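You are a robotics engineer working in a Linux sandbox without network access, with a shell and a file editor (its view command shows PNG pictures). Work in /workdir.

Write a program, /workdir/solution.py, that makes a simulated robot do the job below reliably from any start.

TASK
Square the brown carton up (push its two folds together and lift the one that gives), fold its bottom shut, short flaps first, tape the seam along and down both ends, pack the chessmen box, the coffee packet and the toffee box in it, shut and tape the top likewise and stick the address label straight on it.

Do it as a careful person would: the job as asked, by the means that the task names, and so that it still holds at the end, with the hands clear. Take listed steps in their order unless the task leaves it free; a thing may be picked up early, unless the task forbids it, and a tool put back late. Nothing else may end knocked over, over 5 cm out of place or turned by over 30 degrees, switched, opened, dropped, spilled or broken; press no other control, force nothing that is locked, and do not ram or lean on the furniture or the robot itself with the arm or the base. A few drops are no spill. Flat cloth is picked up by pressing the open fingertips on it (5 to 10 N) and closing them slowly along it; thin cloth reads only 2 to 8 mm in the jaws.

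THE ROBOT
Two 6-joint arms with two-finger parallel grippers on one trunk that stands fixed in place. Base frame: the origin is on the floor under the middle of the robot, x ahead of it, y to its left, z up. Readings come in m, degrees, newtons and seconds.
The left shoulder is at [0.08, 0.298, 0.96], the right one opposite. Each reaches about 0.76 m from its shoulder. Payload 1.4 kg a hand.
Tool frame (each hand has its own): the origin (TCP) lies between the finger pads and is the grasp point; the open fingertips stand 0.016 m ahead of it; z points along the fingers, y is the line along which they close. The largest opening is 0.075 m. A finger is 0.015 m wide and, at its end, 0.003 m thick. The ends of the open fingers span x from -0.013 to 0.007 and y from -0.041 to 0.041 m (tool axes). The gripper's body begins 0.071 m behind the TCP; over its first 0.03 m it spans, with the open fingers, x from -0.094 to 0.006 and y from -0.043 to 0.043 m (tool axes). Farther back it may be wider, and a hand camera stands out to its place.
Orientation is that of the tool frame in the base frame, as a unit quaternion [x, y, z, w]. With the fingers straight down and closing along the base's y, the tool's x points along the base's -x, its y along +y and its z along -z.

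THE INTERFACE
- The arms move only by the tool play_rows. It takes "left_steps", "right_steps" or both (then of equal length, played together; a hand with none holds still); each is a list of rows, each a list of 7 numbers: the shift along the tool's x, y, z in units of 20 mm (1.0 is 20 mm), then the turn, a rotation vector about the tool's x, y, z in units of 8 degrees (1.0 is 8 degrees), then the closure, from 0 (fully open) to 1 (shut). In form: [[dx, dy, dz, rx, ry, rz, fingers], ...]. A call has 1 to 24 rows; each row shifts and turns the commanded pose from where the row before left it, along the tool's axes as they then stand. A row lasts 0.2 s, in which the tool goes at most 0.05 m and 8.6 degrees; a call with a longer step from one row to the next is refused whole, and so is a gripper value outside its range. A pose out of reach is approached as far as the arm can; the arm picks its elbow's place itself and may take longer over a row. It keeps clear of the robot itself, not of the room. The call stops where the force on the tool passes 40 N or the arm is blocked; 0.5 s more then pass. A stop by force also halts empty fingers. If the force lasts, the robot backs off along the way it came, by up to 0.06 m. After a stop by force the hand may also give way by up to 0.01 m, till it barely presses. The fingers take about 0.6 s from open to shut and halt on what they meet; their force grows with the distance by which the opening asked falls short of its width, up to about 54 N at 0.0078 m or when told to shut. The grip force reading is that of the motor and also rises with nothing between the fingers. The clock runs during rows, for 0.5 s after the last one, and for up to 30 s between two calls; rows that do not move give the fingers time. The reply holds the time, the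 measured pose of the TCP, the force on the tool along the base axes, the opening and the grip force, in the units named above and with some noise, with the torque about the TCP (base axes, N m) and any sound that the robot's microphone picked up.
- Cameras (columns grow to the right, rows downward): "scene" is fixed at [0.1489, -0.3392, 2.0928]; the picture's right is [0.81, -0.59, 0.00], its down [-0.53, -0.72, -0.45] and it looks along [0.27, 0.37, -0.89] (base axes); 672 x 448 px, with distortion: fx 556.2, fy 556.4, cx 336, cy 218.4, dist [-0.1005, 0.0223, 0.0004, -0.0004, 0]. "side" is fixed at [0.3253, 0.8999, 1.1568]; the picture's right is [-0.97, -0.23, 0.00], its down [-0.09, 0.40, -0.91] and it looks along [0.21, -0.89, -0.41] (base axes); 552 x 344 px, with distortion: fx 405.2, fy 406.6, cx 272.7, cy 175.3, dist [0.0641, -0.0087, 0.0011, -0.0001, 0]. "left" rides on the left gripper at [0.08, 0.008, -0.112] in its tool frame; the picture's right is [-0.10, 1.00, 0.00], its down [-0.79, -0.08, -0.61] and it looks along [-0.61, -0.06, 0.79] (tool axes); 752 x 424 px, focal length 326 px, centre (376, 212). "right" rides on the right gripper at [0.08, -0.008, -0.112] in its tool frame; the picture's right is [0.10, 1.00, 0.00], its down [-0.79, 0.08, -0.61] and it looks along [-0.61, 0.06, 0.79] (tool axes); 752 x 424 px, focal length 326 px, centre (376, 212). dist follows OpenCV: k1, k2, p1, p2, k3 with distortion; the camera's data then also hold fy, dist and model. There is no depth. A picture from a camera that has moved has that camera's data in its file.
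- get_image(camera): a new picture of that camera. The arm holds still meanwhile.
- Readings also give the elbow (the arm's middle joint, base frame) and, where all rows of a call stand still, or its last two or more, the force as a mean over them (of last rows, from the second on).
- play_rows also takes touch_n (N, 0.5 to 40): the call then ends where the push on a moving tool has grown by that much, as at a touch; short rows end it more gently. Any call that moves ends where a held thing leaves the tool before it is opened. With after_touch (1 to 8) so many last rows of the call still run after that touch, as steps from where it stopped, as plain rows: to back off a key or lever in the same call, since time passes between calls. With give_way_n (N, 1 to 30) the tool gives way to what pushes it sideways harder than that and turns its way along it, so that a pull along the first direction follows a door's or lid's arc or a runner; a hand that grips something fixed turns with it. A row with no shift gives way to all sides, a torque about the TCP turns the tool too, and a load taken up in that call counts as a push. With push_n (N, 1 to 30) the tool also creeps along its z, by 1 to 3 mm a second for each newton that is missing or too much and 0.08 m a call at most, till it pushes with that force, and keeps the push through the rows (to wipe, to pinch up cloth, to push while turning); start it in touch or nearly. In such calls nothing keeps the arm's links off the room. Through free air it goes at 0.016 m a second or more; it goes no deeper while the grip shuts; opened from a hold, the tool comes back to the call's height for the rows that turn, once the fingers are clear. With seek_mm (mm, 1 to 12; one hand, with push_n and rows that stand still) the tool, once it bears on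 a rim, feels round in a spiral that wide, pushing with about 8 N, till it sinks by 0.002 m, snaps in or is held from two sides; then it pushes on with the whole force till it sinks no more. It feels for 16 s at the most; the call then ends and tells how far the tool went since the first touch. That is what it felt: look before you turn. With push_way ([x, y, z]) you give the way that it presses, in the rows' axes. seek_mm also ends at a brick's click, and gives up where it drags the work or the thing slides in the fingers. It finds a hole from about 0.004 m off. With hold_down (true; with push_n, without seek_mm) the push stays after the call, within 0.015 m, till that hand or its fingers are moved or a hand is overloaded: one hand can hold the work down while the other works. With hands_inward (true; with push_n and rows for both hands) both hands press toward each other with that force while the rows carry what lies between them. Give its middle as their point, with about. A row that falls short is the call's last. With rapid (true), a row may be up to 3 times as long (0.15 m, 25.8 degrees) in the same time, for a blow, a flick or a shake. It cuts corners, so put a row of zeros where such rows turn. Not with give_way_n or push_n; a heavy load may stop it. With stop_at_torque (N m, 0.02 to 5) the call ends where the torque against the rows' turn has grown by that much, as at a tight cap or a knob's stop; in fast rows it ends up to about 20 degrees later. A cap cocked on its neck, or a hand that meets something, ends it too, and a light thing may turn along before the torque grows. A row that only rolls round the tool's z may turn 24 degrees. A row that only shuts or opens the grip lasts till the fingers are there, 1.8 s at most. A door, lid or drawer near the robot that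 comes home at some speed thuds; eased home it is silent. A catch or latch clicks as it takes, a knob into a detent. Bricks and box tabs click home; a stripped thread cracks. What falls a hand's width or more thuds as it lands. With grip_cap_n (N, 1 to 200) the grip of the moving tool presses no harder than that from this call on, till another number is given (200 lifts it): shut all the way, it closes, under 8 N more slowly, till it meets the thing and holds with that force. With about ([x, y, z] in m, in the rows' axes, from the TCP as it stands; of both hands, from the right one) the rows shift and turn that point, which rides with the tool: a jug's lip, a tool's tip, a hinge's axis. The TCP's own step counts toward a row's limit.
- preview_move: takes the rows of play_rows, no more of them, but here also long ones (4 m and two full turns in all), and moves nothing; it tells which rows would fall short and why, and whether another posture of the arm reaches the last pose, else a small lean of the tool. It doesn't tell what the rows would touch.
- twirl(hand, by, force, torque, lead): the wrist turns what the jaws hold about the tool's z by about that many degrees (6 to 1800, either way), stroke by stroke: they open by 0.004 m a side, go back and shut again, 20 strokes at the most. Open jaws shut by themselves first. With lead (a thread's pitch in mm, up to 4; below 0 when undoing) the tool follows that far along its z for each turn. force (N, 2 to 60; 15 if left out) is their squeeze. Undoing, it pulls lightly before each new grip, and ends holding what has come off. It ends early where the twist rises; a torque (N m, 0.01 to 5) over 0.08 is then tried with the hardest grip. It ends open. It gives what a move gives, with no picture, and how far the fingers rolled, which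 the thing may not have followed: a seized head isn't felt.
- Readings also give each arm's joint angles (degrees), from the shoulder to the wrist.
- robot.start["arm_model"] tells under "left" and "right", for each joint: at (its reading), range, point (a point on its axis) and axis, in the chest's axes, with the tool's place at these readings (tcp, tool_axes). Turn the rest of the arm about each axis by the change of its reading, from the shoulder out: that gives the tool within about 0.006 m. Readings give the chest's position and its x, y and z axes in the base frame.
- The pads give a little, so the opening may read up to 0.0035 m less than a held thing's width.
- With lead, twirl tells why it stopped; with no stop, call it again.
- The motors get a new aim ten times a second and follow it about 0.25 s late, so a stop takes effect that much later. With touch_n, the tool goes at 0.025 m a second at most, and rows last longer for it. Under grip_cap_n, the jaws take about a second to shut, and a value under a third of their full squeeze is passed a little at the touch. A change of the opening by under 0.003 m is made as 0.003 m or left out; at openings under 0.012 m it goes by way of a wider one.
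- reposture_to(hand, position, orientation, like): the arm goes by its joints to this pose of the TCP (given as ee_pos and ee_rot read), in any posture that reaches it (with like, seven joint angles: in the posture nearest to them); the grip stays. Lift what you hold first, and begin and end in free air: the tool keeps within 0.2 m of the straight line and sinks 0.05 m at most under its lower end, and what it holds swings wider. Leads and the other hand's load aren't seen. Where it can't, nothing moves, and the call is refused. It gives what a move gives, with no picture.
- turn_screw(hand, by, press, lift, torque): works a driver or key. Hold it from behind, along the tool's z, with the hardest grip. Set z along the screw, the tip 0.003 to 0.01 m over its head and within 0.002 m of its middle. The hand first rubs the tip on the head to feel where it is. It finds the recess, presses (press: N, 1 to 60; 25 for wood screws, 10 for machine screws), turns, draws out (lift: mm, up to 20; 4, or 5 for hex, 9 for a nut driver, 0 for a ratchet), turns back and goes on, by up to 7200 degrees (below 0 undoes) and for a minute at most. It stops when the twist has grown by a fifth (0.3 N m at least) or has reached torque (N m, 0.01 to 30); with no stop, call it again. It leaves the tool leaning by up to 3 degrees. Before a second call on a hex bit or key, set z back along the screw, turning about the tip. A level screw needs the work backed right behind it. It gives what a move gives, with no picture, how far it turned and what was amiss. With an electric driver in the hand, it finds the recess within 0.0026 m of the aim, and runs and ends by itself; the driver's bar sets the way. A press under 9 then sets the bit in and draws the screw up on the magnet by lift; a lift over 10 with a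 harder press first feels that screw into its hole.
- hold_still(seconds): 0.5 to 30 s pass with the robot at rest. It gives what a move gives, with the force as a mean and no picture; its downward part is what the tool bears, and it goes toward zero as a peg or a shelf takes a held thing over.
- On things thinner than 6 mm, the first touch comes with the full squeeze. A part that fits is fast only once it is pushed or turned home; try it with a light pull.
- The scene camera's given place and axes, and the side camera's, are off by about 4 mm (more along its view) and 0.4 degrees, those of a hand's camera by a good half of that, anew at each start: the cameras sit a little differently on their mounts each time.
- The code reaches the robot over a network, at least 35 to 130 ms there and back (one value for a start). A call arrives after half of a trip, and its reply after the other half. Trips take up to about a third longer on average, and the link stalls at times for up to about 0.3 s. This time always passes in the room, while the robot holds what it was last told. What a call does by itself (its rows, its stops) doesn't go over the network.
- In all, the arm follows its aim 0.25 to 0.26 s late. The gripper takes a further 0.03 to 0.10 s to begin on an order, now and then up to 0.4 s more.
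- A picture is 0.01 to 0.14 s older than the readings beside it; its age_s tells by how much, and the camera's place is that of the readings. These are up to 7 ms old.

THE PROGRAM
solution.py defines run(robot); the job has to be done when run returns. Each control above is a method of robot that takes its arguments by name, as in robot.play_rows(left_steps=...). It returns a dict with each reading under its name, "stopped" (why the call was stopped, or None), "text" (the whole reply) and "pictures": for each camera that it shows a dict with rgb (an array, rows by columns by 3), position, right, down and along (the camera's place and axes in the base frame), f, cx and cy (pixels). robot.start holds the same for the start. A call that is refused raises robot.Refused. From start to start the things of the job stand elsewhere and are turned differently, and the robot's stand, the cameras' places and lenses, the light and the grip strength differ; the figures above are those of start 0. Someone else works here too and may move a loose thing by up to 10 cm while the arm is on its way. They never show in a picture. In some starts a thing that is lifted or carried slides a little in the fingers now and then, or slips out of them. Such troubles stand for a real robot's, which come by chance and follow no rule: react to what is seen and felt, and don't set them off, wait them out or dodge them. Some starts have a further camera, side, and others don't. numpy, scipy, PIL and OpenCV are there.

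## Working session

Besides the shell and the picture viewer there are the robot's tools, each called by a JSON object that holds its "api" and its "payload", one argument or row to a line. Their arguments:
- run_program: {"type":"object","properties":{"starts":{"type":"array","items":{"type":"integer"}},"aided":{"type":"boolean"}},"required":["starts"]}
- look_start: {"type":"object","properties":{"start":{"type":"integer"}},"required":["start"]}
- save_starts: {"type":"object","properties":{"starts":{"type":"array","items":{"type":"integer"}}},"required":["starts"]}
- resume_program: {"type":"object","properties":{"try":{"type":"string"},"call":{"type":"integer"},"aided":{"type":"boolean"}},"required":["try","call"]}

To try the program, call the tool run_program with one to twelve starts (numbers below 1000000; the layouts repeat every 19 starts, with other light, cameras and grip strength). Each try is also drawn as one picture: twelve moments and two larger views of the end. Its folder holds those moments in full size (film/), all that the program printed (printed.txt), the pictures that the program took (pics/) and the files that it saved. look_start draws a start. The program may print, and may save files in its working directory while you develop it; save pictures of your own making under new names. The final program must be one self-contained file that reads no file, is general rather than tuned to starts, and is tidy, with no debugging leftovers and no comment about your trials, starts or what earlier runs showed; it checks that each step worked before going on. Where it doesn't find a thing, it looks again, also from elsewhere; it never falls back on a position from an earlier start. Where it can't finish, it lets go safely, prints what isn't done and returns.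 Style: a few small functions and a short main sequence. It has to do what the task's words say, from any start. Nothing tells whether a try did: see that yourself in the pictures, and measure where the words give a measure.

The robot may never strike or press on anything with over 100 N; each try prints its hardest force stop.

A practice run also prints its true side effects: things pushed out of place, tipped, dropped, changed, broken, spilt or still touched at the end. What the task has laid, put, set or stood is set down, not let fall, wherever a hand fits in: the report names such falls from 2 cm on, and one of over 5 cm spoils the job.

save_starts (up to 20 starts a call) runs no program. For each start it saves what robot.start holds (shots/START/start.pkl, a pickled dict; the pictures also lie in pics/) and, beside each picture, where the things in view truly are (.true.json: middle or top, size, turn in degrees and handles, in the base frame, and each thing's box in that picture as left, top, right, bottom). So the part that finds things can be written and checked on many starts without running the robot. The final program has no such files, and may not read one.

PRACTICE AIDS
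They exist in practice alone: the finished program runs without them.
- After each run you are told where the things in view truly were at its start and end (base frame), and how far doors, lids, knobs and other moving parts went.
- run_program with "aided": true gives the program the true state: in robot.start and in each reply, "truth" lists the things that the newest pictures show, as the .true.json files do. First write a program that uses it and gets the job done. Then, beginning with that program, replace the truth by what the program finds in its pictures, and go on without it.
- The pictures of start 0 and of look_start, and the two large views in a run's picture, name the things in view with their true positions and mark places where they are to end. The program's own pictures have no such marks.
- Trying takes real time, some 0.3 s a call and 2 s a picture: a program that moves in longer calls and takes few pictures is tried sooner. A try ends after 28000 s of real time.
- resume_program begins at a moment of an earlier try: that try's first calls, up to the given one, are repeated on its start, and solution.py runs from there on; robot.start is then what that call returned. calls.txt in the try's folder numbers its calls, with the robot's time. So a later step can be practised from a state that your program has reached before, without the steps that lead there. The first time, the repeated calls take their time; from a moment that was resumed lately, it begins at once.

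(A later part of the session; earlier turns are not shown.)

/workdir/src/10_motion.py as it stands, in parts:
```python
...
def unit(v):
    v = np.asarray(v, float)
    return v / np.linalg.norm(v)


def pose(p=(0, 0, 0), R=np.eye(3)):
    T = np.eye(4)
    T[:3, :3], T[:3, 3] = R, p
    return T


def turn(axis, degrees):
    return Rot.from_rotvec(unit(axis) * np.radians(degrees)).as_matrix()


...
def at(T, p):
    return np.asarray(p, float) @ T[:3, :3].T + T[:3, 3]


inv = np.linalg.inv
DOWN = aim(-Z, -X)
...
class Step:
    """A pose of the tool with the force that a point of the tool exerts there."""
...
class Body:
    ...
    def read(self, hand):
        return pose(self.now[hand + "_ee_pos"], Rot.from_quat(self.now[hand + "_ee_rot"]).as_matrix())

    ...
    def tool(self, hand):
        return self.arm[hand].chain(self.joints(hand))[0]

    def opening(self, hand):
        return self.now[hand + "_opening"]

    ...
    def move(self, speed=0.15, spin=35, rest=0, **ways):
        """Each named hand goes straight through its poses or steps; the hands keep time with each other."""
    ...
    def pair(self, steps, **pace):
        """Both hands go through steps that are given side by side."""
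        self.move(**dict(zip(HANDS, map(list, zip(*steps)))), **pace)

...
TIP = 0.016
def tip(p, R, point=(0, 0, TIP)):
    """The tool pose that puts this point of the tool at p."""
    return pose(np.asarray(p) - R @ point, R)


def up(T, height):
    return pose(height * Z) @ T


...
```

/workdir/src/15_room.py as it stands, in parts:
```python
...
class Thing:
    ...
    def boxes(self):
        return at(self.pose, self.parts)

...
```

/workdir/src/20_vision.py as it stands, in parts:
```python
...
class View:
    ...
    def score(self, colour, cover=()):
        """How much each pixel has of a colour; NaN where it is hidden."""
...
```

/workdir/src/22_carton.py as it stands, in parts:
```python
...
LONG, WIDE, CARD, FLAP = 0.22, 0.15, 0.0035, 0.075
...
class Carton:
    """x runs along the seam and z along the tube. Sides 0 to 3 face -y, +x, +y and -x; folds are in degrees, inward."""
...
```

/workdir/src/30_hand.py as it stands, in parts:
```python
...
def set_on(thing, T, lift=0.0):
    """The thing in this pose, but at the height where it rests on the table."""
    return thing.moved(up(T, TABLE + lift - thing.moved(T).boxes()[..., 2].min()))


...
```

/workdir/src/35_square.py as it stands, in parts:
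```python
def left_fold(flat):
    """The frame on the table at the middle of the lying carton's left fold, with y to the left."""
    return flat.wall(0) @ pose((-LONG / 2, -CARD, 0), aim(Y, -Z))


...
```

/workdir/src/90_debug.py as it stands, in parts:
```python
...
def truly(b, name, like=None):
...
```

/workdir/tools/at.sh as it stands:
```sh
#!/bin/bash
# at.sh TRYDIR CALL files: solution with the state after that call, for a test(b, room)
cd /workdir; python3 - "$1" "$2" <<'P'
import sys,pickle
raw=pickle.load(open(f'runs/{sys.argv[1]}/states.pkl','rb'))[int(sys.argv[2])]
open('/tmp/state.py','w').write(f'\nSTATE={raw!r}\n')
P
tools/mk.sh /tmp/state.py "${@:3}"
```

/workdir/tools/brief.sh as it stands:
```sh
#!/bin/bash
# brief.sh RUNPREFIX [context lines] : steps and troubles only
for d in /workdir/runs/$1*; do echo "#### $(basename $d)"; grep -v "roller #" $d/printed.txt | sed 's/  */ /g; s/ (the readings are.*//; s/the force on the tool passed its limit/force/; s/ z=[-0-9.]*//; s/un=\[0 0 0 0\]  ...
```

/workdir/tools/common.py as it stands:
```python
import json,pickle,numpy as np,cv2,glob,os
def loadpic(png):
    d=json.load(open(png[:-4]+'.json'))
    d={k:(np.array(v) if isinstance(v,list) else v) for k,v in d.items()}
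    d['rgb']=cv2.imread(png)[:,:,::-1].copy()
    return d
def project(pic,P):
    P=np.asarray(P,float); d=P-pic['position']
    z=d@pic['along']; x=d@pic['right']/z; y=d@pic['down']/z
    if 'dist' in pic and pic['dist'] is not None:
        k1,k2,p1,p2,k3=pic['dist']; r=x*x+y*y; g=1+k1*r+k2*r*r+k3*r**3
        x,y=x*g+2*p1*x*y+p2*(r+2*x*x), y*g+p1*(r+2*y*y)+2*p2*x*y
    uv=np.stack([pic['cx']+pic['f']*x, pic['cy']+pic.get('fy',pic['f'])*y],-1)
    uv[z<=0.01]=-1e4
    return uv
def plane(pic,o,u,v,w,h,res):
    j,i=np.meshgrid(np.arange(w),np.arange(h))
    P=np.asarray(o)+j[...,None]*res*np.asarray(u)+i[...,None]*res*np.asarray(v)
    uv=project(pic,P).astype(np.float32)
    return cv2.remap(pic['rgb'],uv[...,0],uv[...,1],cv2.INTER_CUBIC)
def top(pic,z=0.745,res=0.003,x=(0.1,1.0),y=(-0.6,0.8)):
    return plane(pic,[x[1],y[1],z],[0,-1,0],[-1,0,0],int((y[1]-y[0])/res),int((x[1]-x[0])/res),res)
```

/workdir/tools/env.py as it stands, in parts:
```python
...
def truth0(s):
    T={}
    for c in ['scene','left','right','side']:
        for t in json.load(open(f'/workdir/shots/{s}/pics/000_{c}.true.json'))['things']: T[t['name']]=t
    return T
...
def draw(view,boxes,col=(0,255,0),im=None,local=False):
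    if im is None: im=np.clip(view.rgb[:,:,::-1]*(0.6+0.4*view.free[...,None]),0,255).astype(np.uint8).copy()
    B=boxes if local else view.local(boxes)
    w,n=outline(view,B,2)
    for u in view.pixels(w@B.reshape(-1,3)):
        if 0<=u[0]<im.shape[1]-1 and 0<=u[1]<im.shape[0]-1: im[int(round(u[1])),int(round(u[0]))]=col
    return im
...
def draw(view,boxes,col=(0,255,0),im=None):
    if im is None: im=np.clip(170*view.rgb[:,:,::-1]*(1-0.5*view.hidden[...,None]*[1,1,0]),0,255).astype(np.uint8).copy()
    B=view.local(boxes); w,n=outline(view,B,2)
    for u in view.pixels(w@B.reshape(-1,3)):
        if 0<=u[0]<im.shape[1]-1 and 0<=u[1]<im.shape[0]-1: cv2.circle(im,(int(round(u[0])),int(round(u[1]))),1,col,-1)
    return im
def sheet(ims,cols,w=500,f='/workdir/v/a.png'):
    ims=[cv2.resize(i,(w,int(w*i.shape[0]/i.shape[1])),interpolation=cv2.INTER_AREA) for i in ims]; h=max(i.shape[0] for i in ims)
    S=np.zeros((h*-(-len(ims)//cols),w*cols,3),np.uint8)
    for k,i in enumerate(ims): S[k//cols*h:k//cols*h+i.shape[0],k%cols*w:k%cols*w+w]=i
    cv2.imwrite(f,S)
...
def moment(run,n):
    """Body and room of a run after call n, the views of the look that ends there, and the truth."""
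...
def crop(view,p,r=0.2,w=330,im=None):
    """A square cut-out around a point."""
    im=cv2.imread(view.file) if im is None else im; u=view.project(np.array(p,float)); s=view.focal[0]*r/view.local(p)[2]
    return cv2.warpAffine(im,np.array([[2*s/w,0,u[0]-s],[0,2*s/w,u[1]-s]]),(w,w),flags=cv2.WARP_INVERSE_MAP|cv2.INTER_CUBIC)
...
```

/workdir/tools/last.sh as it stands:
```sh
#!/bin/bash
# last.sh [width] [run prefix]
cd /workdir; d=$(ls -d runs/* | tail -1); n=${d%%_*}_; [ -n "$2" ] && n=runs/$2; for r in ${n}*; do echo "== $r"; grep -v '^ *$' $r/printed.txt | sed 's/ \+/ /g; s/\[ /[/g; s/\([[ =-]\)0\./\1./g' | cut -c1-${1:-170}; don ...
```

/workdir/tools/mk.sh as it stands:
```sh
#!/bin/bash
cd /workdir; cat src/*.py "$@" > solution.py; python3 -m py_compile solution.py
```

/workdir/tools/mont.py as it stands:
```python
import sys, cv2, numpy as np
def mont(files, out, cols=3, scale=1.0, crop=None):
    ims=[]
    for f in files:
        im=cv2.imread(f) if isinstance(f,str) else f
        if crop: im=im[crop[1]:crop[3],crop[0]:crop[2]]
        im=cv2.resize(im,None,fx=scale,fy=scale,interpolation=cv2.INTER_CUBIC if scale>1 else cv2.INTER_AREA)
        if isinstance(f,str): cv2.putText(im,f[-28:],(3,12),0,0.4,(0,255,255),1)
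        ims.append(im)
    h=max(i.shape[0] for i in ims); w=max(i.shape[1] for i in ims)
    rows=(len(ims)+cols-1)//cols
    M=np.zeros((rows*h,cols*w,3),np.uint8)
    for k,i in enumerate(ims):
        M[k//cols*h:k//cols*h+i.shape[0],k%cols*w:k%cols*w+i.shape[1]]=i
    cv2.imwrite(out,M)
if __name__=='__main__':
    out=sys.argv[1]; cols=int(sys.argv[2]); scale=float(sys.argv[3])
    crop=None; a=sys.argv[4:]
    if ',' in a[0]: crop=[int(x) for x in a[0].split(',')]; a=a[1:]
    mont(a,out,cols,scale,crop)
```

View /workdir/v/a.png

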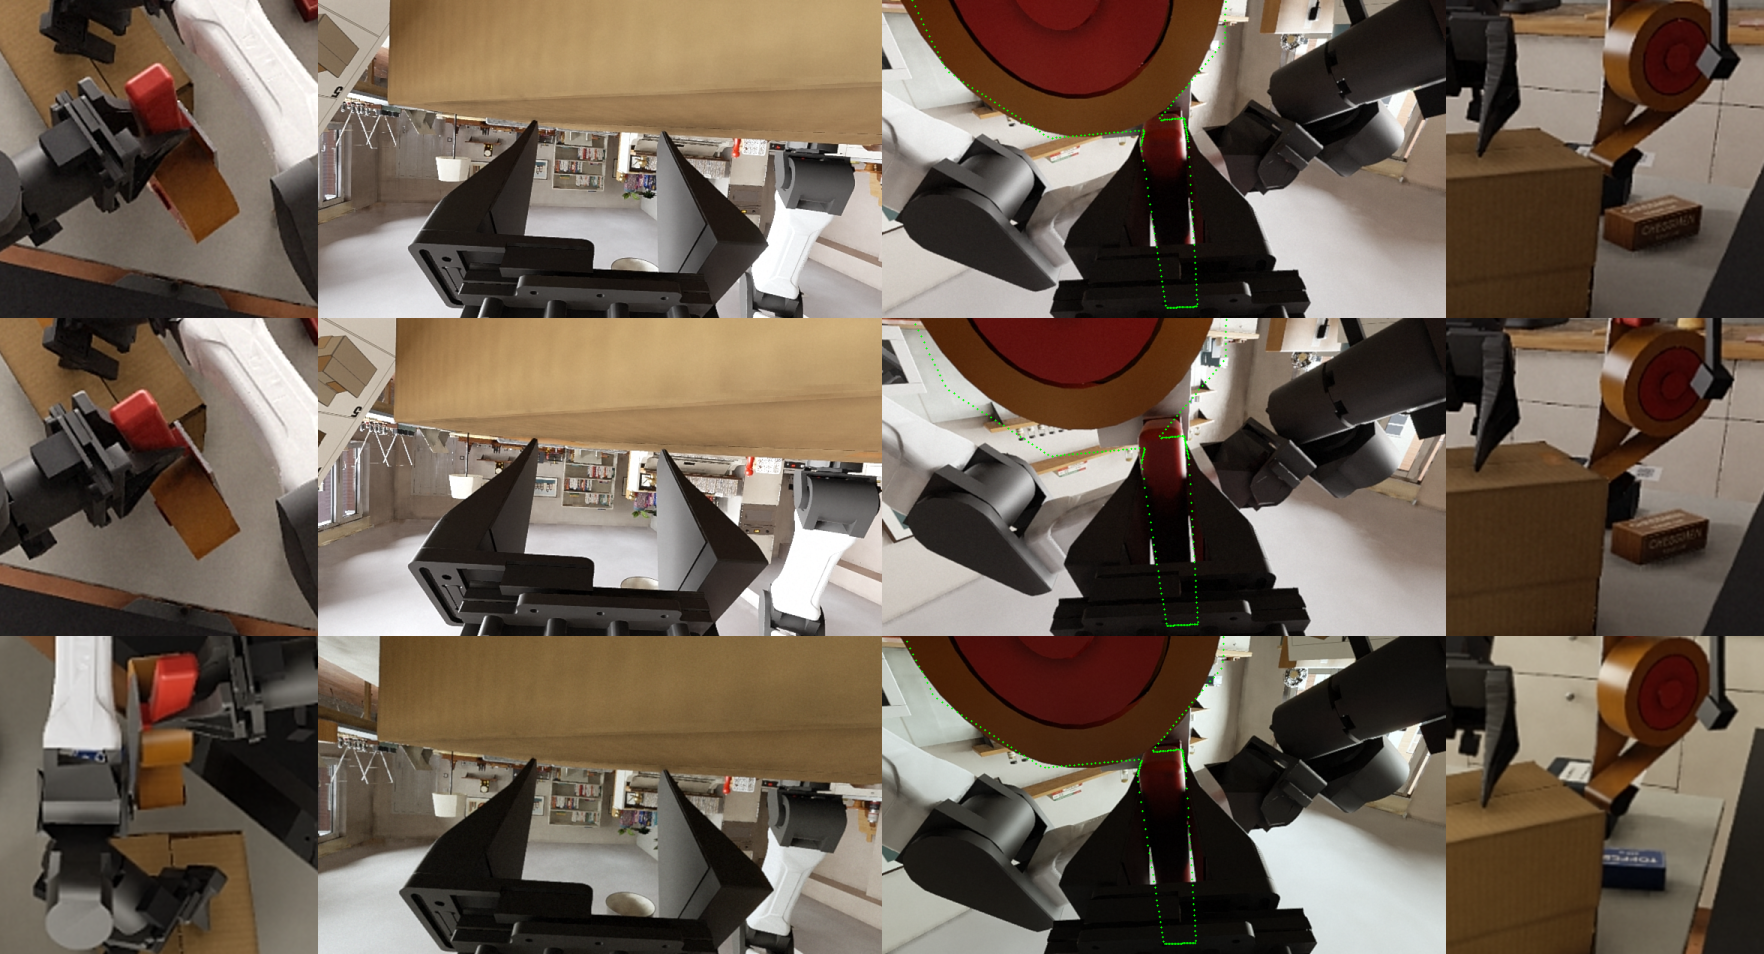

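```bash
cd /workdir
for s in 25 28; do grep -E "see #" runs/075_start$s/printed.txt | head -7 | sed 's/  */ /g' | cut -c1-120; done; cat > /tmp/a.py <<'E'
exec(open('/workdir/tools/env.py').read())
ims=[]
for run,n in (('075_start25',70),('075_start28',69)):
    b,room,V,T=moment(run,n)
    for v in V:
        im=draw(v,truly(b,'chessmen box').boxes()); ims.append(draw(v,room.things['chessmen box'].boxes(),(0,0,255),im))
    ims+=[cv2.cvtColor(np.uint8(np.nan_to_num(v.score('wood'),nan=0.3)*255),cv2.COLOR_GRAY2BGR) for v in V]
sheet(ims,4,440)
E
python3 /tmp/a.py
```

```text
 see #46 chessm met=0.69/1 [0.453 0.206 0.761] yaw=0 err=[-67 280 0] -86.8
 see #70 carton met=0.99/5 [0.42 0.218 0.746] yaw=-90.2 z=-0.00 a=2 un=[0 0 0 0] ov=[0 0 0 0] err=[-5 3 0] -0.1 a0
 see #70 chessm met=0.33/3 [0.465 0.209 0.761] yaw=-0 err=[-55 283 0] -87.1
 see #70 coffee met=0.84/1 [ 0.55 -0.241 0.76 ] yaw=-33 err=[-7 5 0] -1.4
 see #70 toffee met=0.45/3 [0.603 0.24 0.757] yaw=63 err=[-5 2 0] -5.5
 see #91 chessm met=0.06/3 [0.472 0.209 0.761] yaw=0 err=[-48 283 0] -86.8
 see #98 carton met=0.97/5 [0.42 0.218 0.746] yaw=-90.2 z=-0.00 a=2 un=[0 0 0 0] ov=[0 0 0 0] err=[-5 3 0] -0.1 a-0
 see #46 chessm met=0.67/1 [0.398 0.118 0.761] yaw=-0 err=[-152 259 0] 77.7
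 see #69 carton met=0.97/5 [0.37 0.114 0.746] yaw=-90.2 z=0.00 a=2 un=[0 0 0 0] ov=[0 0 0 0] err=[-5 -1 0] -0.1 a0
 see #69 chessm met=0.02/3 [ 0.508 -0.013 0.761] yaw=-10 err=[-42 128 0] 68.0
 see #69 toffee met=0.32/3 [0.573 0.017 0.757] yaw=75 err=[-2 -4 0] 0.9
 see #90 chessm met=0.09/3 [ 0.515 -0.015 0.761] yaw=37 err=[-35 126 0] -65.2
 see #97 carton met=0.97/5 [0.369 0.114 0.746] yaw=-90.2 z=0.00 a=2 un=[0 0 0 0] ov=[0 0 0 0] err=[-6 -1 0] -0.2 a0
 see #97 gun met=0.50/3 [0.32 0.612 0.769] yaw=-35 err=[ 1 11 0] -4.8
```

View /workdir/v/a.png

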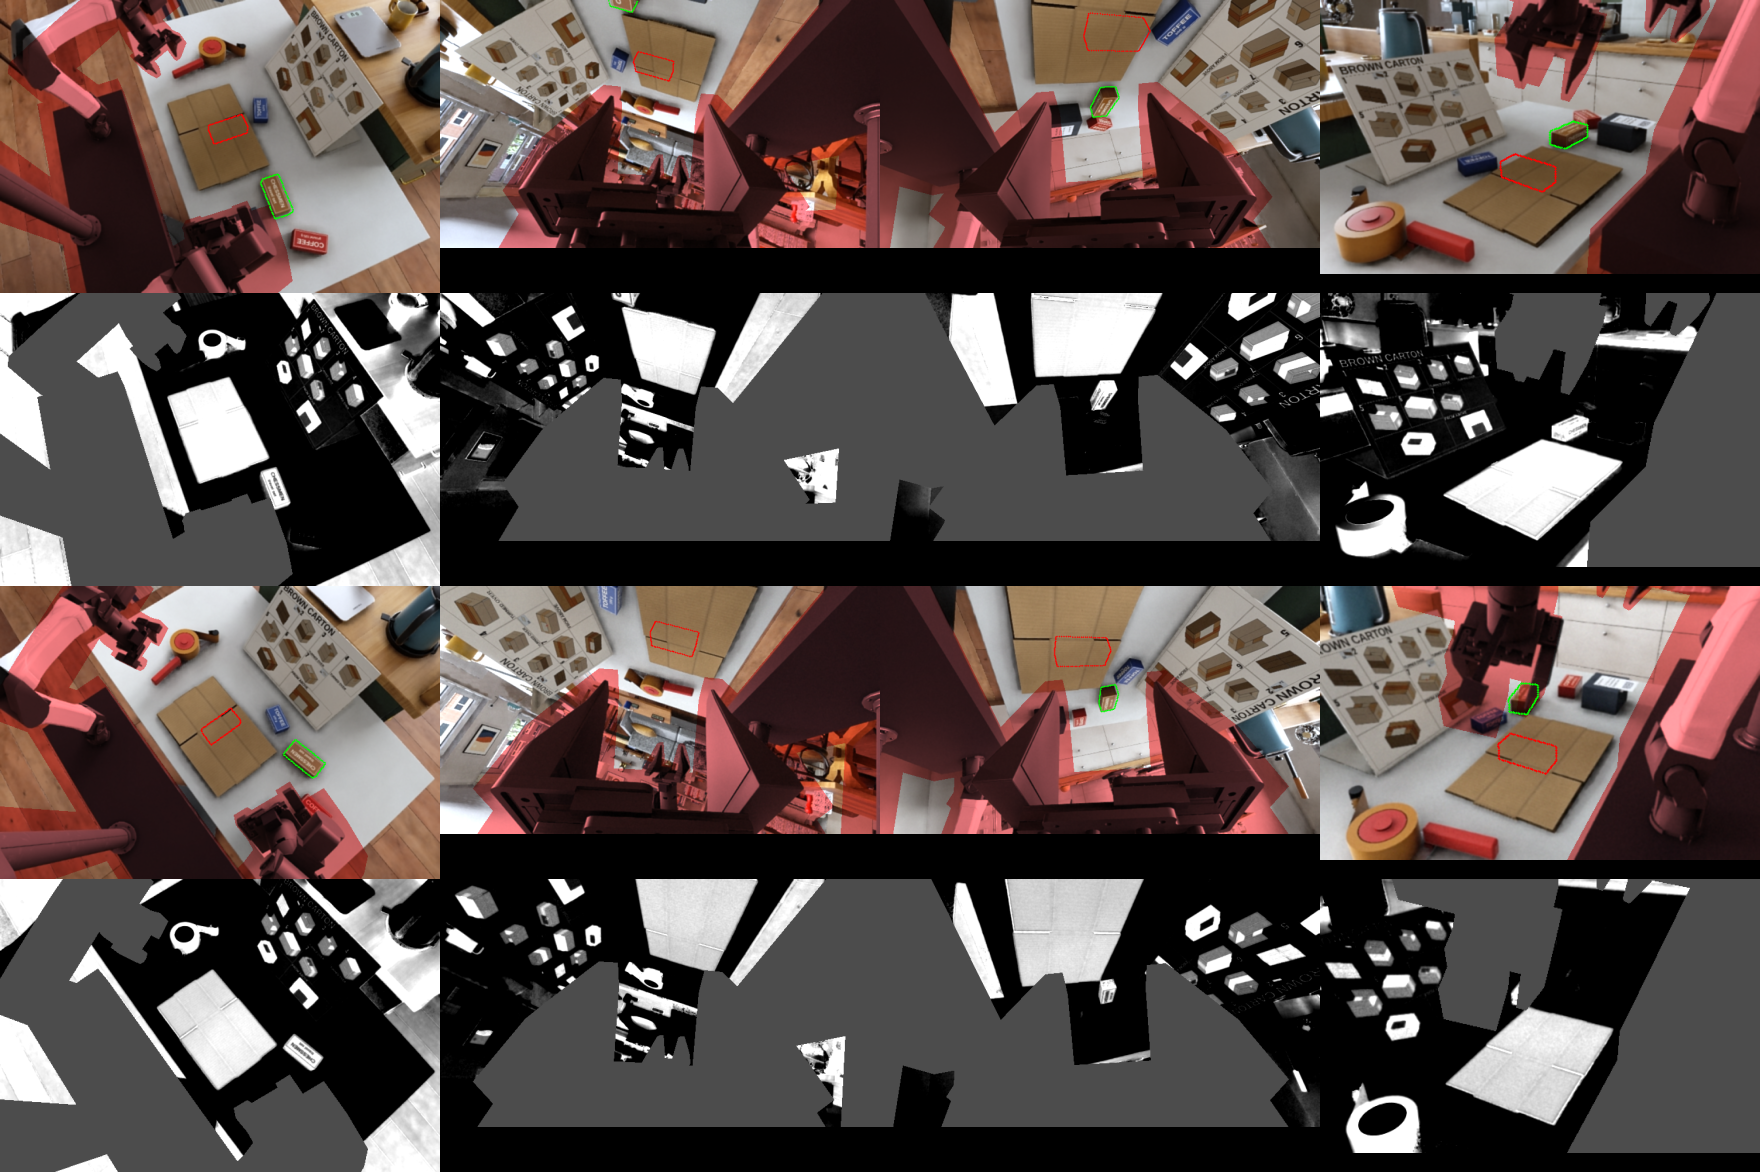

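```bash
cd /workdir; cat > /tmp/a.py <<'E'
exec(open('/workdir/tools/env.py').read())
ims=[]
for run,n,name in (('075_start25',70,'toffee box'),('075_start28',69,'toffee box'),('075_start20',134,'toffee box'),('075_start22',93,'chessmen box'),('075_start20',528,'coffee packet'),('075_start20',213,'label')):
    b,room,V,T=moment(run,n); t=truly(b,name)
    for v in V:
        ims.append(crop(v,t.pose[:3,3],0.1,200,cv2.imread(v.file)))
        ims.append(crop(v,t.pose[:3,3],0.1,200,cv2.cvtColor(np.uint8(np.nan_to_num(v.score(t.colour),nan=0.3)*255),cv2.COLOR_GRAY2BGR)))
sheet(ims,8,200)
E
python3 /tmp/a.py
```

```text
(no output)
```

View /workdir/v/a.png

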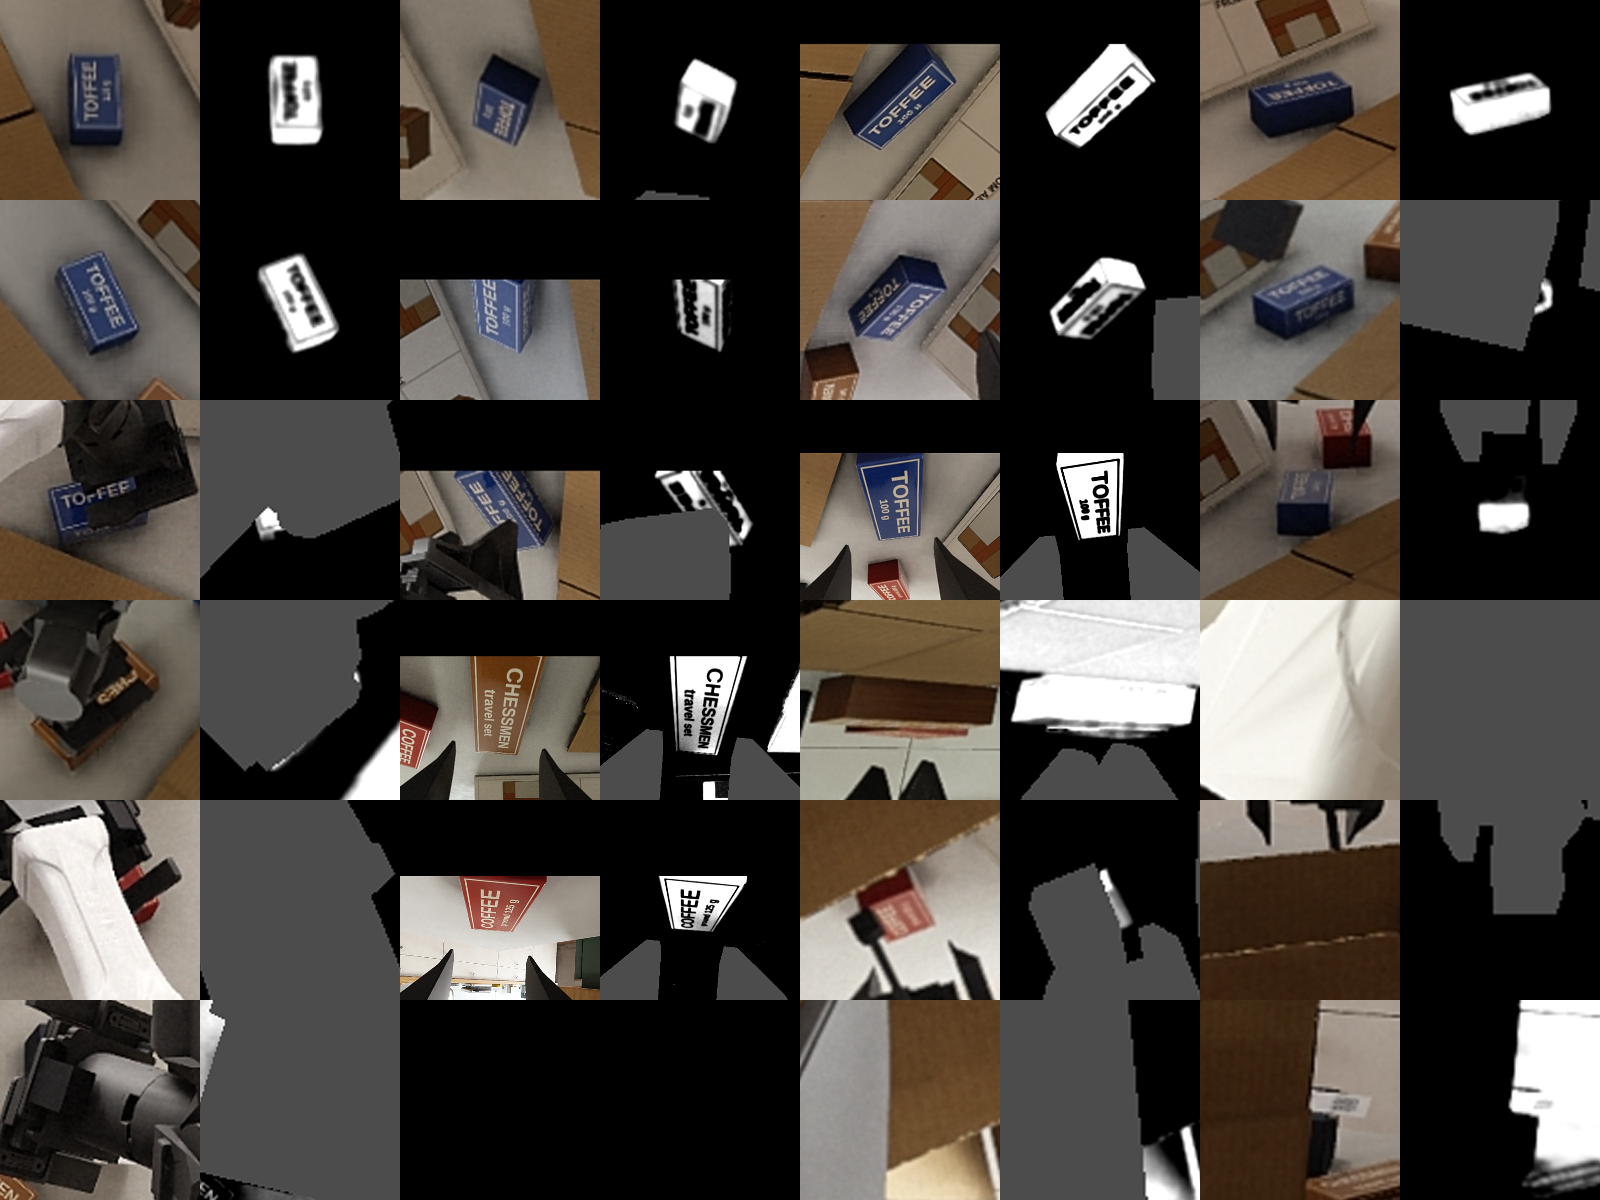

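```bash
cd /workdir; cat > /tmp/a.py <<'E'
exec(open('/workdir/tools/env.py').read())
S={}
for s in range(19):
    for n,t in truth0(s).items():
        if 'flap' not in n and 'wall' not in n: S.setdefault(n,set()).add(tuple(t['size']))
for d in glob.glob('/workdir/runs/075*'):
    for r in pickle.load(open(d+'/log.pkl','rb')):
        for t in r.get('truth') or []:
            if 'flap' not in t['name'] and 'wall' not in t['name']: S.setdefault(t['name'],set()).add(tuple(t['size']))
for n in S: print(n,len(S[n]),list(S[n])[:3])
E
python3 /tmp/a.py; grep -vE "roller #" runs/075_start29/printed.txt | sed 's/  */ /g; s/ un=.*ov=\[[^]]*\]//' | awk '/^== 2/,/Trouble: the carton isn/' | cut -c1-150 | grep -vE "see #[0-9]+ (toffee|coffee|chess|label|gun)"
```

```text
brown carton 1 [(0.22, 0.101, 0.004)]
chessmen box 1 [(0.125, 0.055, 0.042)]
brown carton inside 1 [(0.208, 0.138)]
coffee packet 1 [(0.105, 0.056, 0.04)]
toffee box 1 [(0.09, 0.05, 0.034)]
address label 1 [(0.076, 0.114, 0.0)]
label feeder 1 [(0.12, 0.118, 0.075)]
red tape gun 1 [(0.307, 0.125, 0.058)]
leaflet 1 [(0.42, 0.193, 0.265)]
== 2 square the carton #66 t=171 cpu=24
 see #73 carton met=0.94/5 [0.39 0.224 0.747] yaw=-86.1 z=-0.00 a=2 err=[-3 -1 0] -0.4 a0
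 gripped #80 | l [-1 -1 1] 0d F=[0 0 2] o=21.8 
 put #83 | l [1 0 2] 0d F=[ -7 -10 -2] o=21.8 
 see #95 carton met=0.99/1 [0.39 0.225 0.746] yaw=-86.2 z=-0.00 a=2 err=[-2 0 0] -0.4 a-0
 dragged #96 [0.405 0.276 0.746] yaw=-83.3 z=-0.00 a=2 | l [ 2 7 -4] 2d F=[-4 -5 5] o=0.0 | r [ 1 0 -2] 0d F=[-3 -8 6] o=0.0 
 see #101 carton met=1.01/5 [0.404 0.278 0.746] yaw=-83.2 z=0.00 a=1 err=[-2 1 -1] 0.2 a-1
 see #109 carton met=0.99/1 [0.403 0.276 0.746] yaw=-83.3 z=0.00 a=2 err=[-2 0 -1] 0.1 a-0
 pushed #110 [0.405 0.281 0.746] yaw=-82.9 z=0.00 a=2 | l [ 0 -3 2] 1d F=[ 2 10 8] o=0.0 | r [1 9 6] 2d F=[11 1 -1] o=75.0 
 (7, 17) #111 [0.405 0.279 0.752] yaw=-82.5 z=0.00 a=2 | l [-2 -7 3] 1d F=[ 0 21 1] o=0.0 | r [ 1 11 4] 2d F=[ -5 -22 2] o=75.0 
 (50, 4) #112 [0.411 0.227 0.796] yaw=-84.5 z=0.00 a=2 | l [ 2 12 -5] 4d F=[ 0 11 -4] o=0.0 | r [ 0 -14 -9] 4d F=[ -8 -15 1] o=75.0 
Trouble: stopped in row 10 (left hand): the force on the tool passed its limit at 43 N (the readings are from after the stop); the commanded pose is n
 at step/square/open_up/pair/move/play #113 [0.0, 75.0] 
 see #124 carton met=0.54/15 [0.413 0.156 0.773] yaw=-88.5 z=-0.00 a=23 err=[ -1 -1 -14] -0.2 a21
 see #130 carton met=0.60/3 [0.412 0.157 0.776] yaw=-88.4 z=-0.00 a=25 err=[ -2 0 -11] -0.1 a23
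 pushed #131 [0.414 0.176 0.784] yaw=-87.9 z=-0.00 a=2 | l [ -4 -25 14] 7d F=[-3 0 0] o=0.0 | r [ 0 19 16] 5d F=[ 3 -5 11] o=74.8 
 (7, 17) #132 [0.414 0.177 0.784] yaw=-87.8 z=0.00 a=2 | l [ -4 -16 9] 5d F=[0 0 1] o=0.0 | r [ 1 17 15] 6d F=[4 0 9] o=74.6 
 (50, 4) #133 [0.413 0.185 0.8 ] yaw=-87.8 z=0.00 a=2 | l [ -3 -12 11] 4d F=[ 4 9 10] o=0.0 | r [ 1 2 -1] 1d F=[-4 -6 -2] o=75.0 
Trouble: stopped in row 9 (left hand): the force on the tool passed its limit at 42 N (the readings are from after the stop); the commanded pose is no
 at step/square/open_up/pair/move/play #134 [0.0, 75.0] 
 see #145 carton met=0.59/15 [0.407 0.168 0.78 ] yaw=-89.2 z=-0.00 a=29 err=[-2 2 -6] -0.1 a27
 see #151 carton met=0.45/3 [0.412 0.172 0.773] yaw=-86.7 z=-0.00 a=23 err=[ 2 2 -15] 2.1 a21
 dragged #152 [0.432 0.193 0.783] yaw=-88.4 z=-0.01 a=2 | l [12 9 -6] 4d F=[-4 -1 0] o=0.0 | r [20 15 23] 7d F=[-9 -6 22] o=0.0 
 see #157 carton met=0.64/15 [0.413 0.181 0.776] yaw=-88.4 z=-0.00 a=26 err=[-2 2 -8] 0.2 a24
 see #165 carton met=0.61/3 [0.415 0.182 0.774] yaw=-88.8 z=0.00 a=24 err=[ -2 1 -10] -0.1 a22
 dragged #166 [0.438 0.211 0.746] yaw=-89.1 z=-0.00 a=2 | l [ 7 17 -9] 4d F=[-4 -2 1] o=0.0 | r [-8 4 -8] 2d F=[-3 -4 1] o=0.0 
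 see #171 carton met=0.78/5 [0.435 0.212 0.748] yaw=-89.4 z=-0.00 a=3 err=[-3 1 1] -0.2 a1
 see #179 carton met=0.96/1 [0.436 0.211 0.746] yaw=-89.7 z=0.00 a=2 err=[-2 0 -1] -0.5 a-0
 dragged #180 [0.424 0.282 0.746] yaw=-91.9 z=-0.00 a=2 | l [ 2 10 -4] 2d F=[-3 -4 3] o=0.0 | r [-7 4 -2] 1d F=[-2 -6 4] o=0.0 
 see #185 carton met=0.99/5 [0.423 0.284 0.746] yaw=-91.8 z=-0.00 a=1 err=[-2 1 -1] -0.1 a-1
 see #193 carton met=1.01/1 [0.422 0.282 0.746] yaw=-92.0 z=-0.00 a=2 err=[-3 0 -1] -0.2 a-0
 pushed #194 [0.424 0.286 0.746] yaw=-91.7 z=0.00 a=2 | l [-2 -4 2] 1d F=[-6 5 5] o=0.0 | r [2 7 5] 2d F=[ -6 -12 0] o=75.0 
 (7, 17) #195 [0.423 0.285 0.753] yaw=-91.2 z=0.00 a=7 | l [-4 -8 3] 2d F=[ 3 21 0] o=0.0 | r [2 9 6] 3d F=[ 0 -17 0] o=75.0 
 (50, 4) #196 [0.421 0.236 0.795] yaw=-93.9 z=0.00 a=12 | l [ 4 14 -6] 3d F=[ 3 11 -3] o=0.0 | r [ -6 -10 -7] 3d F=[9 0 2] o=75.0 
 (100, 4) #197 [0.419 0.168 0.824] yaw=-93.0 z=0.00 a=106 | l [-1 0 3] 1d F=[ 4 7 -2] o=0.0 | r [-2 4 4] 1d F=[-3 -6 5] o=75.0 
 on top #199 [0.418 0.166 0.817] yaw=-92.9 z=-0.00 a=102 | l [-1 2 1] 0d F=[-2 -1 1] o=0.0 | r [ 6 -2 3] 3d F=[ 1 2 16] o=74.8 
 over #202 [0.408 0.187 0.797] yaw=-89.0 z=-0.00 a=135 | r [-3 -5 -6] 1d F=[-1 0 8] o=75.0 
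 see #209 carton met=0.83/5 [0.406 0.138 0.819] yaw=-89.0 z=0.00 a=94 err=[-2 -1 0] -0.2 a1
== 3 stand it up #209 t=422 cpu=60
 see #216 carton met=0.84/2 [0.406 0.138 0.819] yaw=-89.0 z=0.00 a=94 err=[-2 -1 0] -0.2 a1
 see #221 carton met=0.79/1 [0.406 0.138 0.819] yaw=-89.1 z=0.00 a=94 err=[-2 -1 0] -0.3 a1
 stood #227 [0.457 0.175 0.895] yaw=46.4 z=0.86 a=81 | r [16 30 51] 12d F=[-1 4 14] o=2.6 
 see #233 carton met=0.07/3 [0.339 0.047 0.866] yaw=47.7 z=1.00 a=94 err=[ -16 -114 -21] -53.1 a15
 see #248 carton met=0.08/3 [ 0.972 -0.083 0.866] yaw=-4.1 z=1.00 a=93 err=[ 511 -265 -1] 76.4 a14
Trouble: the carton isn't found
```

```bash
cd /workdir; grep -E "pushed|^ \(|dragged" runs/075_start34/printed.txt | sed 's/  */ /g; s/ un=.*ov=\[[^]]*\]//' | cut -c1-150 | head -14; for r in 069 070; do grep -hE "pushed|^ \(" runs/$r*/printed.txt | sed 's/  */ /g; s/ un=.*ov=\[[^]]*\]//' | cut -c1-150; done
```

```text
 dragged #93 [0.411 0.124 0.747] yaw=-92.6 z=-0.00 a=2 | l [10 7 -3] 3d F=[-3 -1 4] o=0.0 | r [6 1 0] 1d F=[-5 -4 8] o=0.0 
 pushed #107 [0.413 0.126 0.746] yaw=-92.7 z=0.00 a=2 | l [ 0 -5 3] 1d F=[2 8 2] o=0.0 | r [5 7 3] 2d F=[ 0 -6 0] o=74.9 
 (7, 17) #108 [0.412 0.126 0.753] yaw=-91.8 z=-0.00 a=2 | l [-3 -8 5] 2d F=[ 3 17 -1] o=0.0 | r [8 9 4] 3d F=[ -2 -17 -2] o=75.3 
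 (50, 4) #109 [0.412 0.108 0.825] yaw=-92.2 z=-0.01 a=2 | l [-1 -5 3] 1d F=[ 5 4 -4] o=0.0 | r [3 3 0] 1d F=[ 5 0 -2] o=74.9 
 (100, 4) #110 [0.413 0.113 0.85 ] yaw=-93.6 z=0.00 a=2 | l [ 5 27 -7] 7d F=[ 3 16 -3] o=0.0 | r [ -5 -32 -5] 7d F=[ -6 -25 14] o=75.3 
 dragged #129 [0.407 0.144 0.746] yaw=-93.2 z=-0.00 a=2 | l [ 7 6 -3] 3d F=[-3 -1 3] o=0.0 | r [ 3 -1 0] 0d F=[-7 -5 6] o=0.0 
 pushed #143 [0.408 0.148 0.746] yaw=-92.9 z=0.00 a=2 | l [ 0 -4 1] 1d F=[-4 7 4] o=0.0 | r [3 7 5] 2d F=[-2 -9 2] o=74.9 
 (7, 17) #144 [0.408 0.148 0.752] yaw=-92.0 z=-0.00 a=2 | l [-3 -7 2] 2d F=[ 3 18 1] o=0.0 | r [6 8 5] 3d F=[ -6 -19 -1] o=74.9 
 (50, 4) #145 [0.406 0.14 0.795] yaw=-94.1 z=0.00 a=2 | l [ 3 11 -6] 4d F=[ 4 12 -2] o=0.0 | r [ -3 -15 -9] 4d F=[-1 -8 0] o=74.9 
 (100, 4) #146 [0.401 0.143 0.809] yaw=-96.1 z=-0.00 a=2 | l [ 7 53 -10] 14d F=[ 1 30 12] o=0.0 | r [-16 -73 -24] 18d F=[ -8 -29 6] o=75.3 
 pushed #172 [0.426 0.127 0.747] yaw=-93.3 z=-0.00 a=2 | l [-1 -5 1] 1d F=[ 4 11 5] o=0.0 | r [4 7 5] 2d F=[-3 -9 0] o=74.9 
 (7, 17) #173 [0.426 0.127 0.754] yaw=-92.6 z=-0.00 a=2 | l [-3 -8 3] 2d F=[ 6 18 1] o=0.0 | r [6 8 6] 3d F=[ 8 -13 -3] o=74.9 
 (50, 4) #174 [0.424 0.107 0.829] yaw=-93.0 z=-0.02 a=2 | l [-3 -8 3] 2d F=[ 3 3 -2] o=0.0 | r [3 7 2] 2d F=[-6 -5 0] o=74.5 
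 (100, 4) #175 [0.423 0.111 0.849] yaw=-94.9 z=0.00 a=2 | l [ 3 25 -7] 6d F=[ 3 17 2] o=0.0 | r [ -7 -35 -8] 8d F=[ -4 -26 13] o=74.9 
 pushed #92 [0.425 0.123 0.746] yaw=-89.9 z=[-1. -0. 0.] a=2 | l [-1 2 2] 1d F=[ 3 16 9] o=0.0 | r [2 9 5] 2d F=[ 0 -7 1] o=74.9 
 (7, 17) #93 [0.427 0.123 0.752] yaw=-89.3 z=[-1. -0.01 -0. ] a=6 | l [-1 -1 3] 0d F=[ 3 22 4] o=0.0 | r [ 5 12 6] 4d F=[ 10 -12 -2] o=74.9 
 (50, 4) #94 [0.423 0.112 0.795] yaw=-90.5 z=[-1. 0.01 0. ] a=10 | l [ 3 13 -6] 4d F=[ 1 11 -2] o=0.0 | r [ -2 -15 -8] 4d F=[ 1 -10 -2] o=74.9 
 (100, 4) #95 [0.42 0.115 0.822] yaw=-90.6 z=[-1. 0.01 -0. ] a=113 | l [ 2 -2 1] 1d F=[ 7 5 -4] o=0.0 | r [-3 3 3] 1d F=[-7 -7 0] o=74.9 
```

```bash
cd /workdir; cat > exp/q1.py <<'E'


def folds(flat, angle, force=0.0, away=0.0, height=0.0, lt=30, rt=30, gap=0.075, ldown=3, rdown=0, rz=0.0, lz=0.0):
    F, a = left_fold(flat), np.radians(angle)
    across = np.array([0, LONG + WIDE * np.cos(a), -WIDE * np.sin(a)])
    rp = (0, -gap / 2, TIP) if gap else (0, 0.003, TIP)
    left = tip((0, 0.002 + away, height + lz), turn(X, -lt) @ DOWN, (0, -0.003, TIP))
    right = tip((0, -away, height - 0.0052 + rz) - across, turn(X, rt) @ DOWN, rp)
    push = force * F[:3, :3] @ unit(across)
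    return Step(F @ left, -push - ldown * Z * (force > 0)), Step(F @ right, push - rdown * Z * (force > 0 and angle < 3), rp)


def test(b, room):
    for k in (dict(), dict(rz=0.0045), dict(rt=50), dict(rt=8), dict(gap=0), dict(gap=0, lt=42, rt=42), dict(gap=0, lt=15, rt=15), dict(rt=50, lt=42), dict(rz=0.0065, lz=0.005, ldown=0), dict(rt=-5), dict()):
        flat = room.things["carton"]
        t = truly(b, "carton", flat)
        if t:
            flat = Carton(pose((-0.003, 0, 0)) @ set_on(flat, t.pose).pose, 2)
        f = partial(folds, flat, **k)
        b.closure.update(left=1, right=1 - k.get("gap", 0.075) / 0.075)
        try:
            b.pair([f(2, 0, 0.012, 0.03), f(2, 0, 0.012, 0.001), f(2, 0, 0, 0.001), f(2, 8)], speed=0.06)
            out = []
            for angle, force in ((2, 10), (5, 10), (5, 15), (5, 20), (5, 27)):
                b.pair([f(angle, force)], rest=1)
                t = truly(b, "carton", flat)
                T = {t["name"]: t for t in b.robot.truth}
                a = next(T[n]["now"] for n in ("brown carton left wall", "brown carton right wall") if n in T)
                P = at(inv(left_fold(t)), [at(b.tool("left"), (0, -0.003, TIP)), at(b.tool("right"), (0, -b.opening("right") / 2 if k.get("gap", 1) else 0.003, TIP))]) - [0 * Z, WIDE * np.sin(np.radians(a)) * Z]
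                out.append(f"{force}N a={a} z={(P[:, 2] * 1000).round(1)} d={(P[0, 1] - P[1, 1]) * 1000:.1f}")
                if a > 3.5:
                    break
            print(k, *out, sep=" | ")
            b.pair([f(2.5, 8), f(2, 4), f(2, 0, 0.012, 0.002), f(2, 0, 0.012, 0.04)], speed=0.06)
            if truly(b, "carton", flat).angle > 2.15:
                print("  stays", truly(b, "carton", flat).angle)
                S = left_fold(flat) @ tip((0, -0.11, 0.011), turn(X, -30) @ DOWN)
                b.move(left=[up(S, 0.03), S, Step(S, -8 * Z), S, up(S, 0.03)])
                print("  pressed", truly(b, "carton", flat).angle)
        except Trouble as e:
            print(k, e)
E
tools/at.sh 075_start34 106 exp/q1.py
```

```text
(no output)
```

{"api": "resume_program", "payload": {
  "try": "075_start34",
  "call": 106,
  "aided": true
}}

```text
start 34: the program ran to its end; ended at 343 s after 70 calls; force stops 1, the hardest at 43 N; side effects: parcel label feed is still touched; picture: runs/076_start34/film.png
truly, at the start (base frame, m): brown carton middle [0.361, 0.16, 0.742], turned -94.0 degrees; chessmen box middle [0.568, -0.094, 0.761], turned 19.0 degrees; brown carton inside top [0.316, 0.163, 0.818], turned -94.0 degrees; coffee packet middle [0.734, -0.145, 0.76], turned -36.0 degrees; toffee box middle [0.624, 0.149, 0.757], turned 42.0 degrees; address label middle [0.431, -0.261, 0.815], turned -95.0 degrees; brown carton left bottom flap middle [0.278, 0.201, 0.748], turned to 0.0 degrees (shut 90.0, open 0.0); brown carton front bottom flap middle [0.272, 0.166, 0.742], turned to 0.0 degrees (shut 90.0, open 0.0); brown carton left wall middle [0.363, 0.195, 0.748], turned to 2.0 degrees (shut 90.0, open 0.0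); brown carton back bottom flap middle [0.262, 0.016, 0.751], turned to 0.0 degrees (shut 90.0, open 0.0); brown carton back wall middle [0.351, 0.01, 0.751], turned to 178.0 degrees (shut 90.0, open 0.0); brown carton left top flap middle [0.448, 0.19, 0.748], turned to 0.0 degrees (shut 90.0, open 0.0); brown carton front top flap middle [0.449, 0.154, 0.742], turned to 0.0 degrees (shut 90.0, open 0.0); label feeder middle [0.457, -0.264, 0.777], turned -95.0 degrees; brown carton right wall middle [0.349, -0.025, 0.744], turned to 2.0 degrees (shut 90.0, open 0.0); brown carton back top flap middle [0.44, 0.005, 0.751], turned to 0.0 degrees (shut 90.0, open 0.0)
truly, at the end (base frame, m): brown carton middle [0.381, 0.083, 0.742], turned -81.0 degrees; chessmen box middle [0.594, -0.135, 0.761], turned 50.0 degrees; brown carton inside top [0.337, 0.077, 0.818], turned -81.0 degrees; coffee packet middle [0.734, -0.145, 0.76], turned -36.0 degrees; toffee box middle [0.624, 0.149, 0.757], turned 42.0 degrees; address label middle [0.431, -0.261, 0.815], turned -95.0 degrees; brown carton right wall middle [0.408, -0.1, 0.744], turned to 2.0 degrees (shut 90.0, open 0.0); brown carton left wall middle [0.376, 0.118, 0.748], turned to 2.0 degrees (shut 90.0, open 0.0); brown carton back wall middle [0.403, -0.065, 0.751], turned to 178.0 degrees (shut 90.0, open 0.0); brown carton right bottom flap middle [0.324, -0.112, 0.744], turned to 0.0 degrees (shut 90.0, open 0.0); brown carton left bottom flap middle [0.292, 0.105, 0.748], turned to -0.2 degrees (shut 90.0, open 0.0); brown carton left top flap middle [0.46, 0.13, 0.748], turned to 0.2 degrees (shut 90.0, open 0.0); brown carton back top flap middle [0.491, -0.052, 0.751], turned to -0.0 degrees (shut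 90.0, open 0.0); brown carton back bottom flap middle [0.315, -0.078, 0.751], turned to 0.1 degrees (shut 90.0, open 0.0); label feeder middle [0.457, -0.264, 0.777], turned -95.0 degrees; brown carton front bottom flap middle [0.293, 0.07, 0.742], turned to 0.5 degrees (shut 90.0, open 0.0)
truly, parts that move: brown carton left bottom flap turns from 90 (shut) to 0 (open) degrees: 0 at the start, -0.3 to 0 on the way, -0.2 at the end; brown carton front bottom flap turns from 90 (shut) to 0 (open) degrees: 0 at the start, 0 to 0.7 on the way, 0.5 at the end; brown carton left wall turns from 90 (shut) to 0 (open) degrees: 2 at the start, 2 to 5.3 on the way, 2 at the end; brown carton back bottom flap turns from 90 (shut) to 0 (open) degrees: 0 at the start, 0 to 0.1 on the way, 0.1 at the end; brown carton back wall turns from 90 (shut) to 0 (open) degrees: 178 at the start, 174.7 to 178 on the way, 178 at the end; brown carton left top flap turns from 90 (shut) to 0 (open) degrees: 0 at the start, 0 to 0.2 on the way, 0.2 at the end; brown carton front top flap turns from 90 (shut) to 0 (open) degrees: 0 at the start, 0 to 0 on the way, 0 at the end; brown carton right wall turns from 90 (shut) to 0 (open) degrees: 2 at the start, 2 to 5.3 on the way, 2 at the end
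```

```bash
cd /workdir; tools/last.sh 260
```

```text
== runs/076_start34
{} | 10N a=2.0 z=[3.4 -2.1] d=357.8 | 10N a=2.0 z=[2.9 -2.2] d=357.6 | 15N a=2.0 z=[3.4 -2.3] d=354.2 | 20N a=2.0 z=[3.9 -.9] d=350.9 | 27N a=2.0 z=[3.4 -1.5] d=346.5
{'rz': .0045} | 10N a=2.0 z=[1.1 2.2] d=359.7 | 10N a=2.0 z=[.4 2.7] d=359.5 | 15N a=2.0 z=[1.3 3.1] d=356.2 | 20N a=5.3 z=[2.1 3.1] d=352.9
{'rt': 50} | 10N a=2.0 z=[3.6 -17.1] d=334.8 | 10N a=2.0 z=[4. -16.4] d=334.0 | 15N a=2.0 z=[18.2 -24. ] d=302.3 | 20N a=2.0 z=[23.7 -20. ] d=277.8 | 27N a=2.0 z=[33. -15.6] d=248.5
{'rt': 8} | 10N a=2.0 z=[.6 -3.4] d=358.7 | 10N a=2.0 z=[.6 -2.5] d=358.8 | 15N a=2.0 z=[1.6 -3.1] d=354.6 | 20N a=2.0 z=[1.5 -2.7] d=351.3 | 27N a=2.0 z=[2.2 -1.8] d=346.7
{'gap': 0} | 10N a=2.0 z=[3.1 -.5] d=358.5 | 10N a=2.0 z=[3.4 .1] d=358.2 | 15N a=2.0 z=[3.2 -.3] d=355.6 | 20N a=2.0 z=[3.4 .8] d=352.0 | 27N a=2.0 z=[3.9 2.2] d=348.0
{'gap': 0, 'lt': 42, 'rt': 42} | 10N a=2.0 z=[1.6 -.2] d=359.7 | 10N a=2.0 z=[1.5 .7] d=360.0 | 15N a=2.0 z=[1.9 1.5] d=356.6 | 20N a=2.0 z=[2.6 2. ] d=354.0 | 27N a=2.0 z=[2.9 1.6] d=350.0
{'gap': 0, 'lt': 15, 'rt': 15} | 10N a=2.0 z=[2.5 -2.3] d=358.1 | 10N a=2.0 z=[2.8 -2.1] d=358.1 | 15N a=2.0 z=[.7 -1.6] d=354.6 | 20N a=2.0 z=[1.3 -1. ] d=351.7 | 27N a=2.0 z=[1.2 -1. ] d=346.7
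{'rt': 50, 'lt': 42} | 10N a=2.0 z=[3.9 -11.4] d=346.2 | 10N a=2.0 z=[4.2 -13.7] d=340.7 | 15N a=2.0 z=[18. -21.4] d=314.8 | 20N a=2.0 z=[27.4 -17.7] d=290.0 | 27N a=2.0 z=[36.8 -15.1] d=262.9
{'rz': .0065, 'lz': .005, 'ldown': 0} | 10N a=2.0 z=[21.8 15.8] d=311.3 | 10N a=2.0 z=[21.7 22.2] d=310.1 | 15N a=2.0 z=[30.5 32.1] d=280.6 | 20N a=2.0 z=[41.9 42.4] d=252.2 | 27N a=2.0 z=[58. 56.3] d=214.7
{'rt': -5} | 10N a=2.0 z=[-6. 12.2] d=358.7 | 10N a=2.0 z=[.8 7.2] d=311.8 | 15N a=2.0 z=[5. 7.] d=286.6 | 20N a=2.0 z=[4.5 7.2] d=267.0 | 27N a=2.0 z=[43.4 10.2] d=182.0
{} stopped in row 21 (right hand): the force on the tool passed its limit at 43 N (the readings are from after the stop); the commanded pose is now the measured one
```

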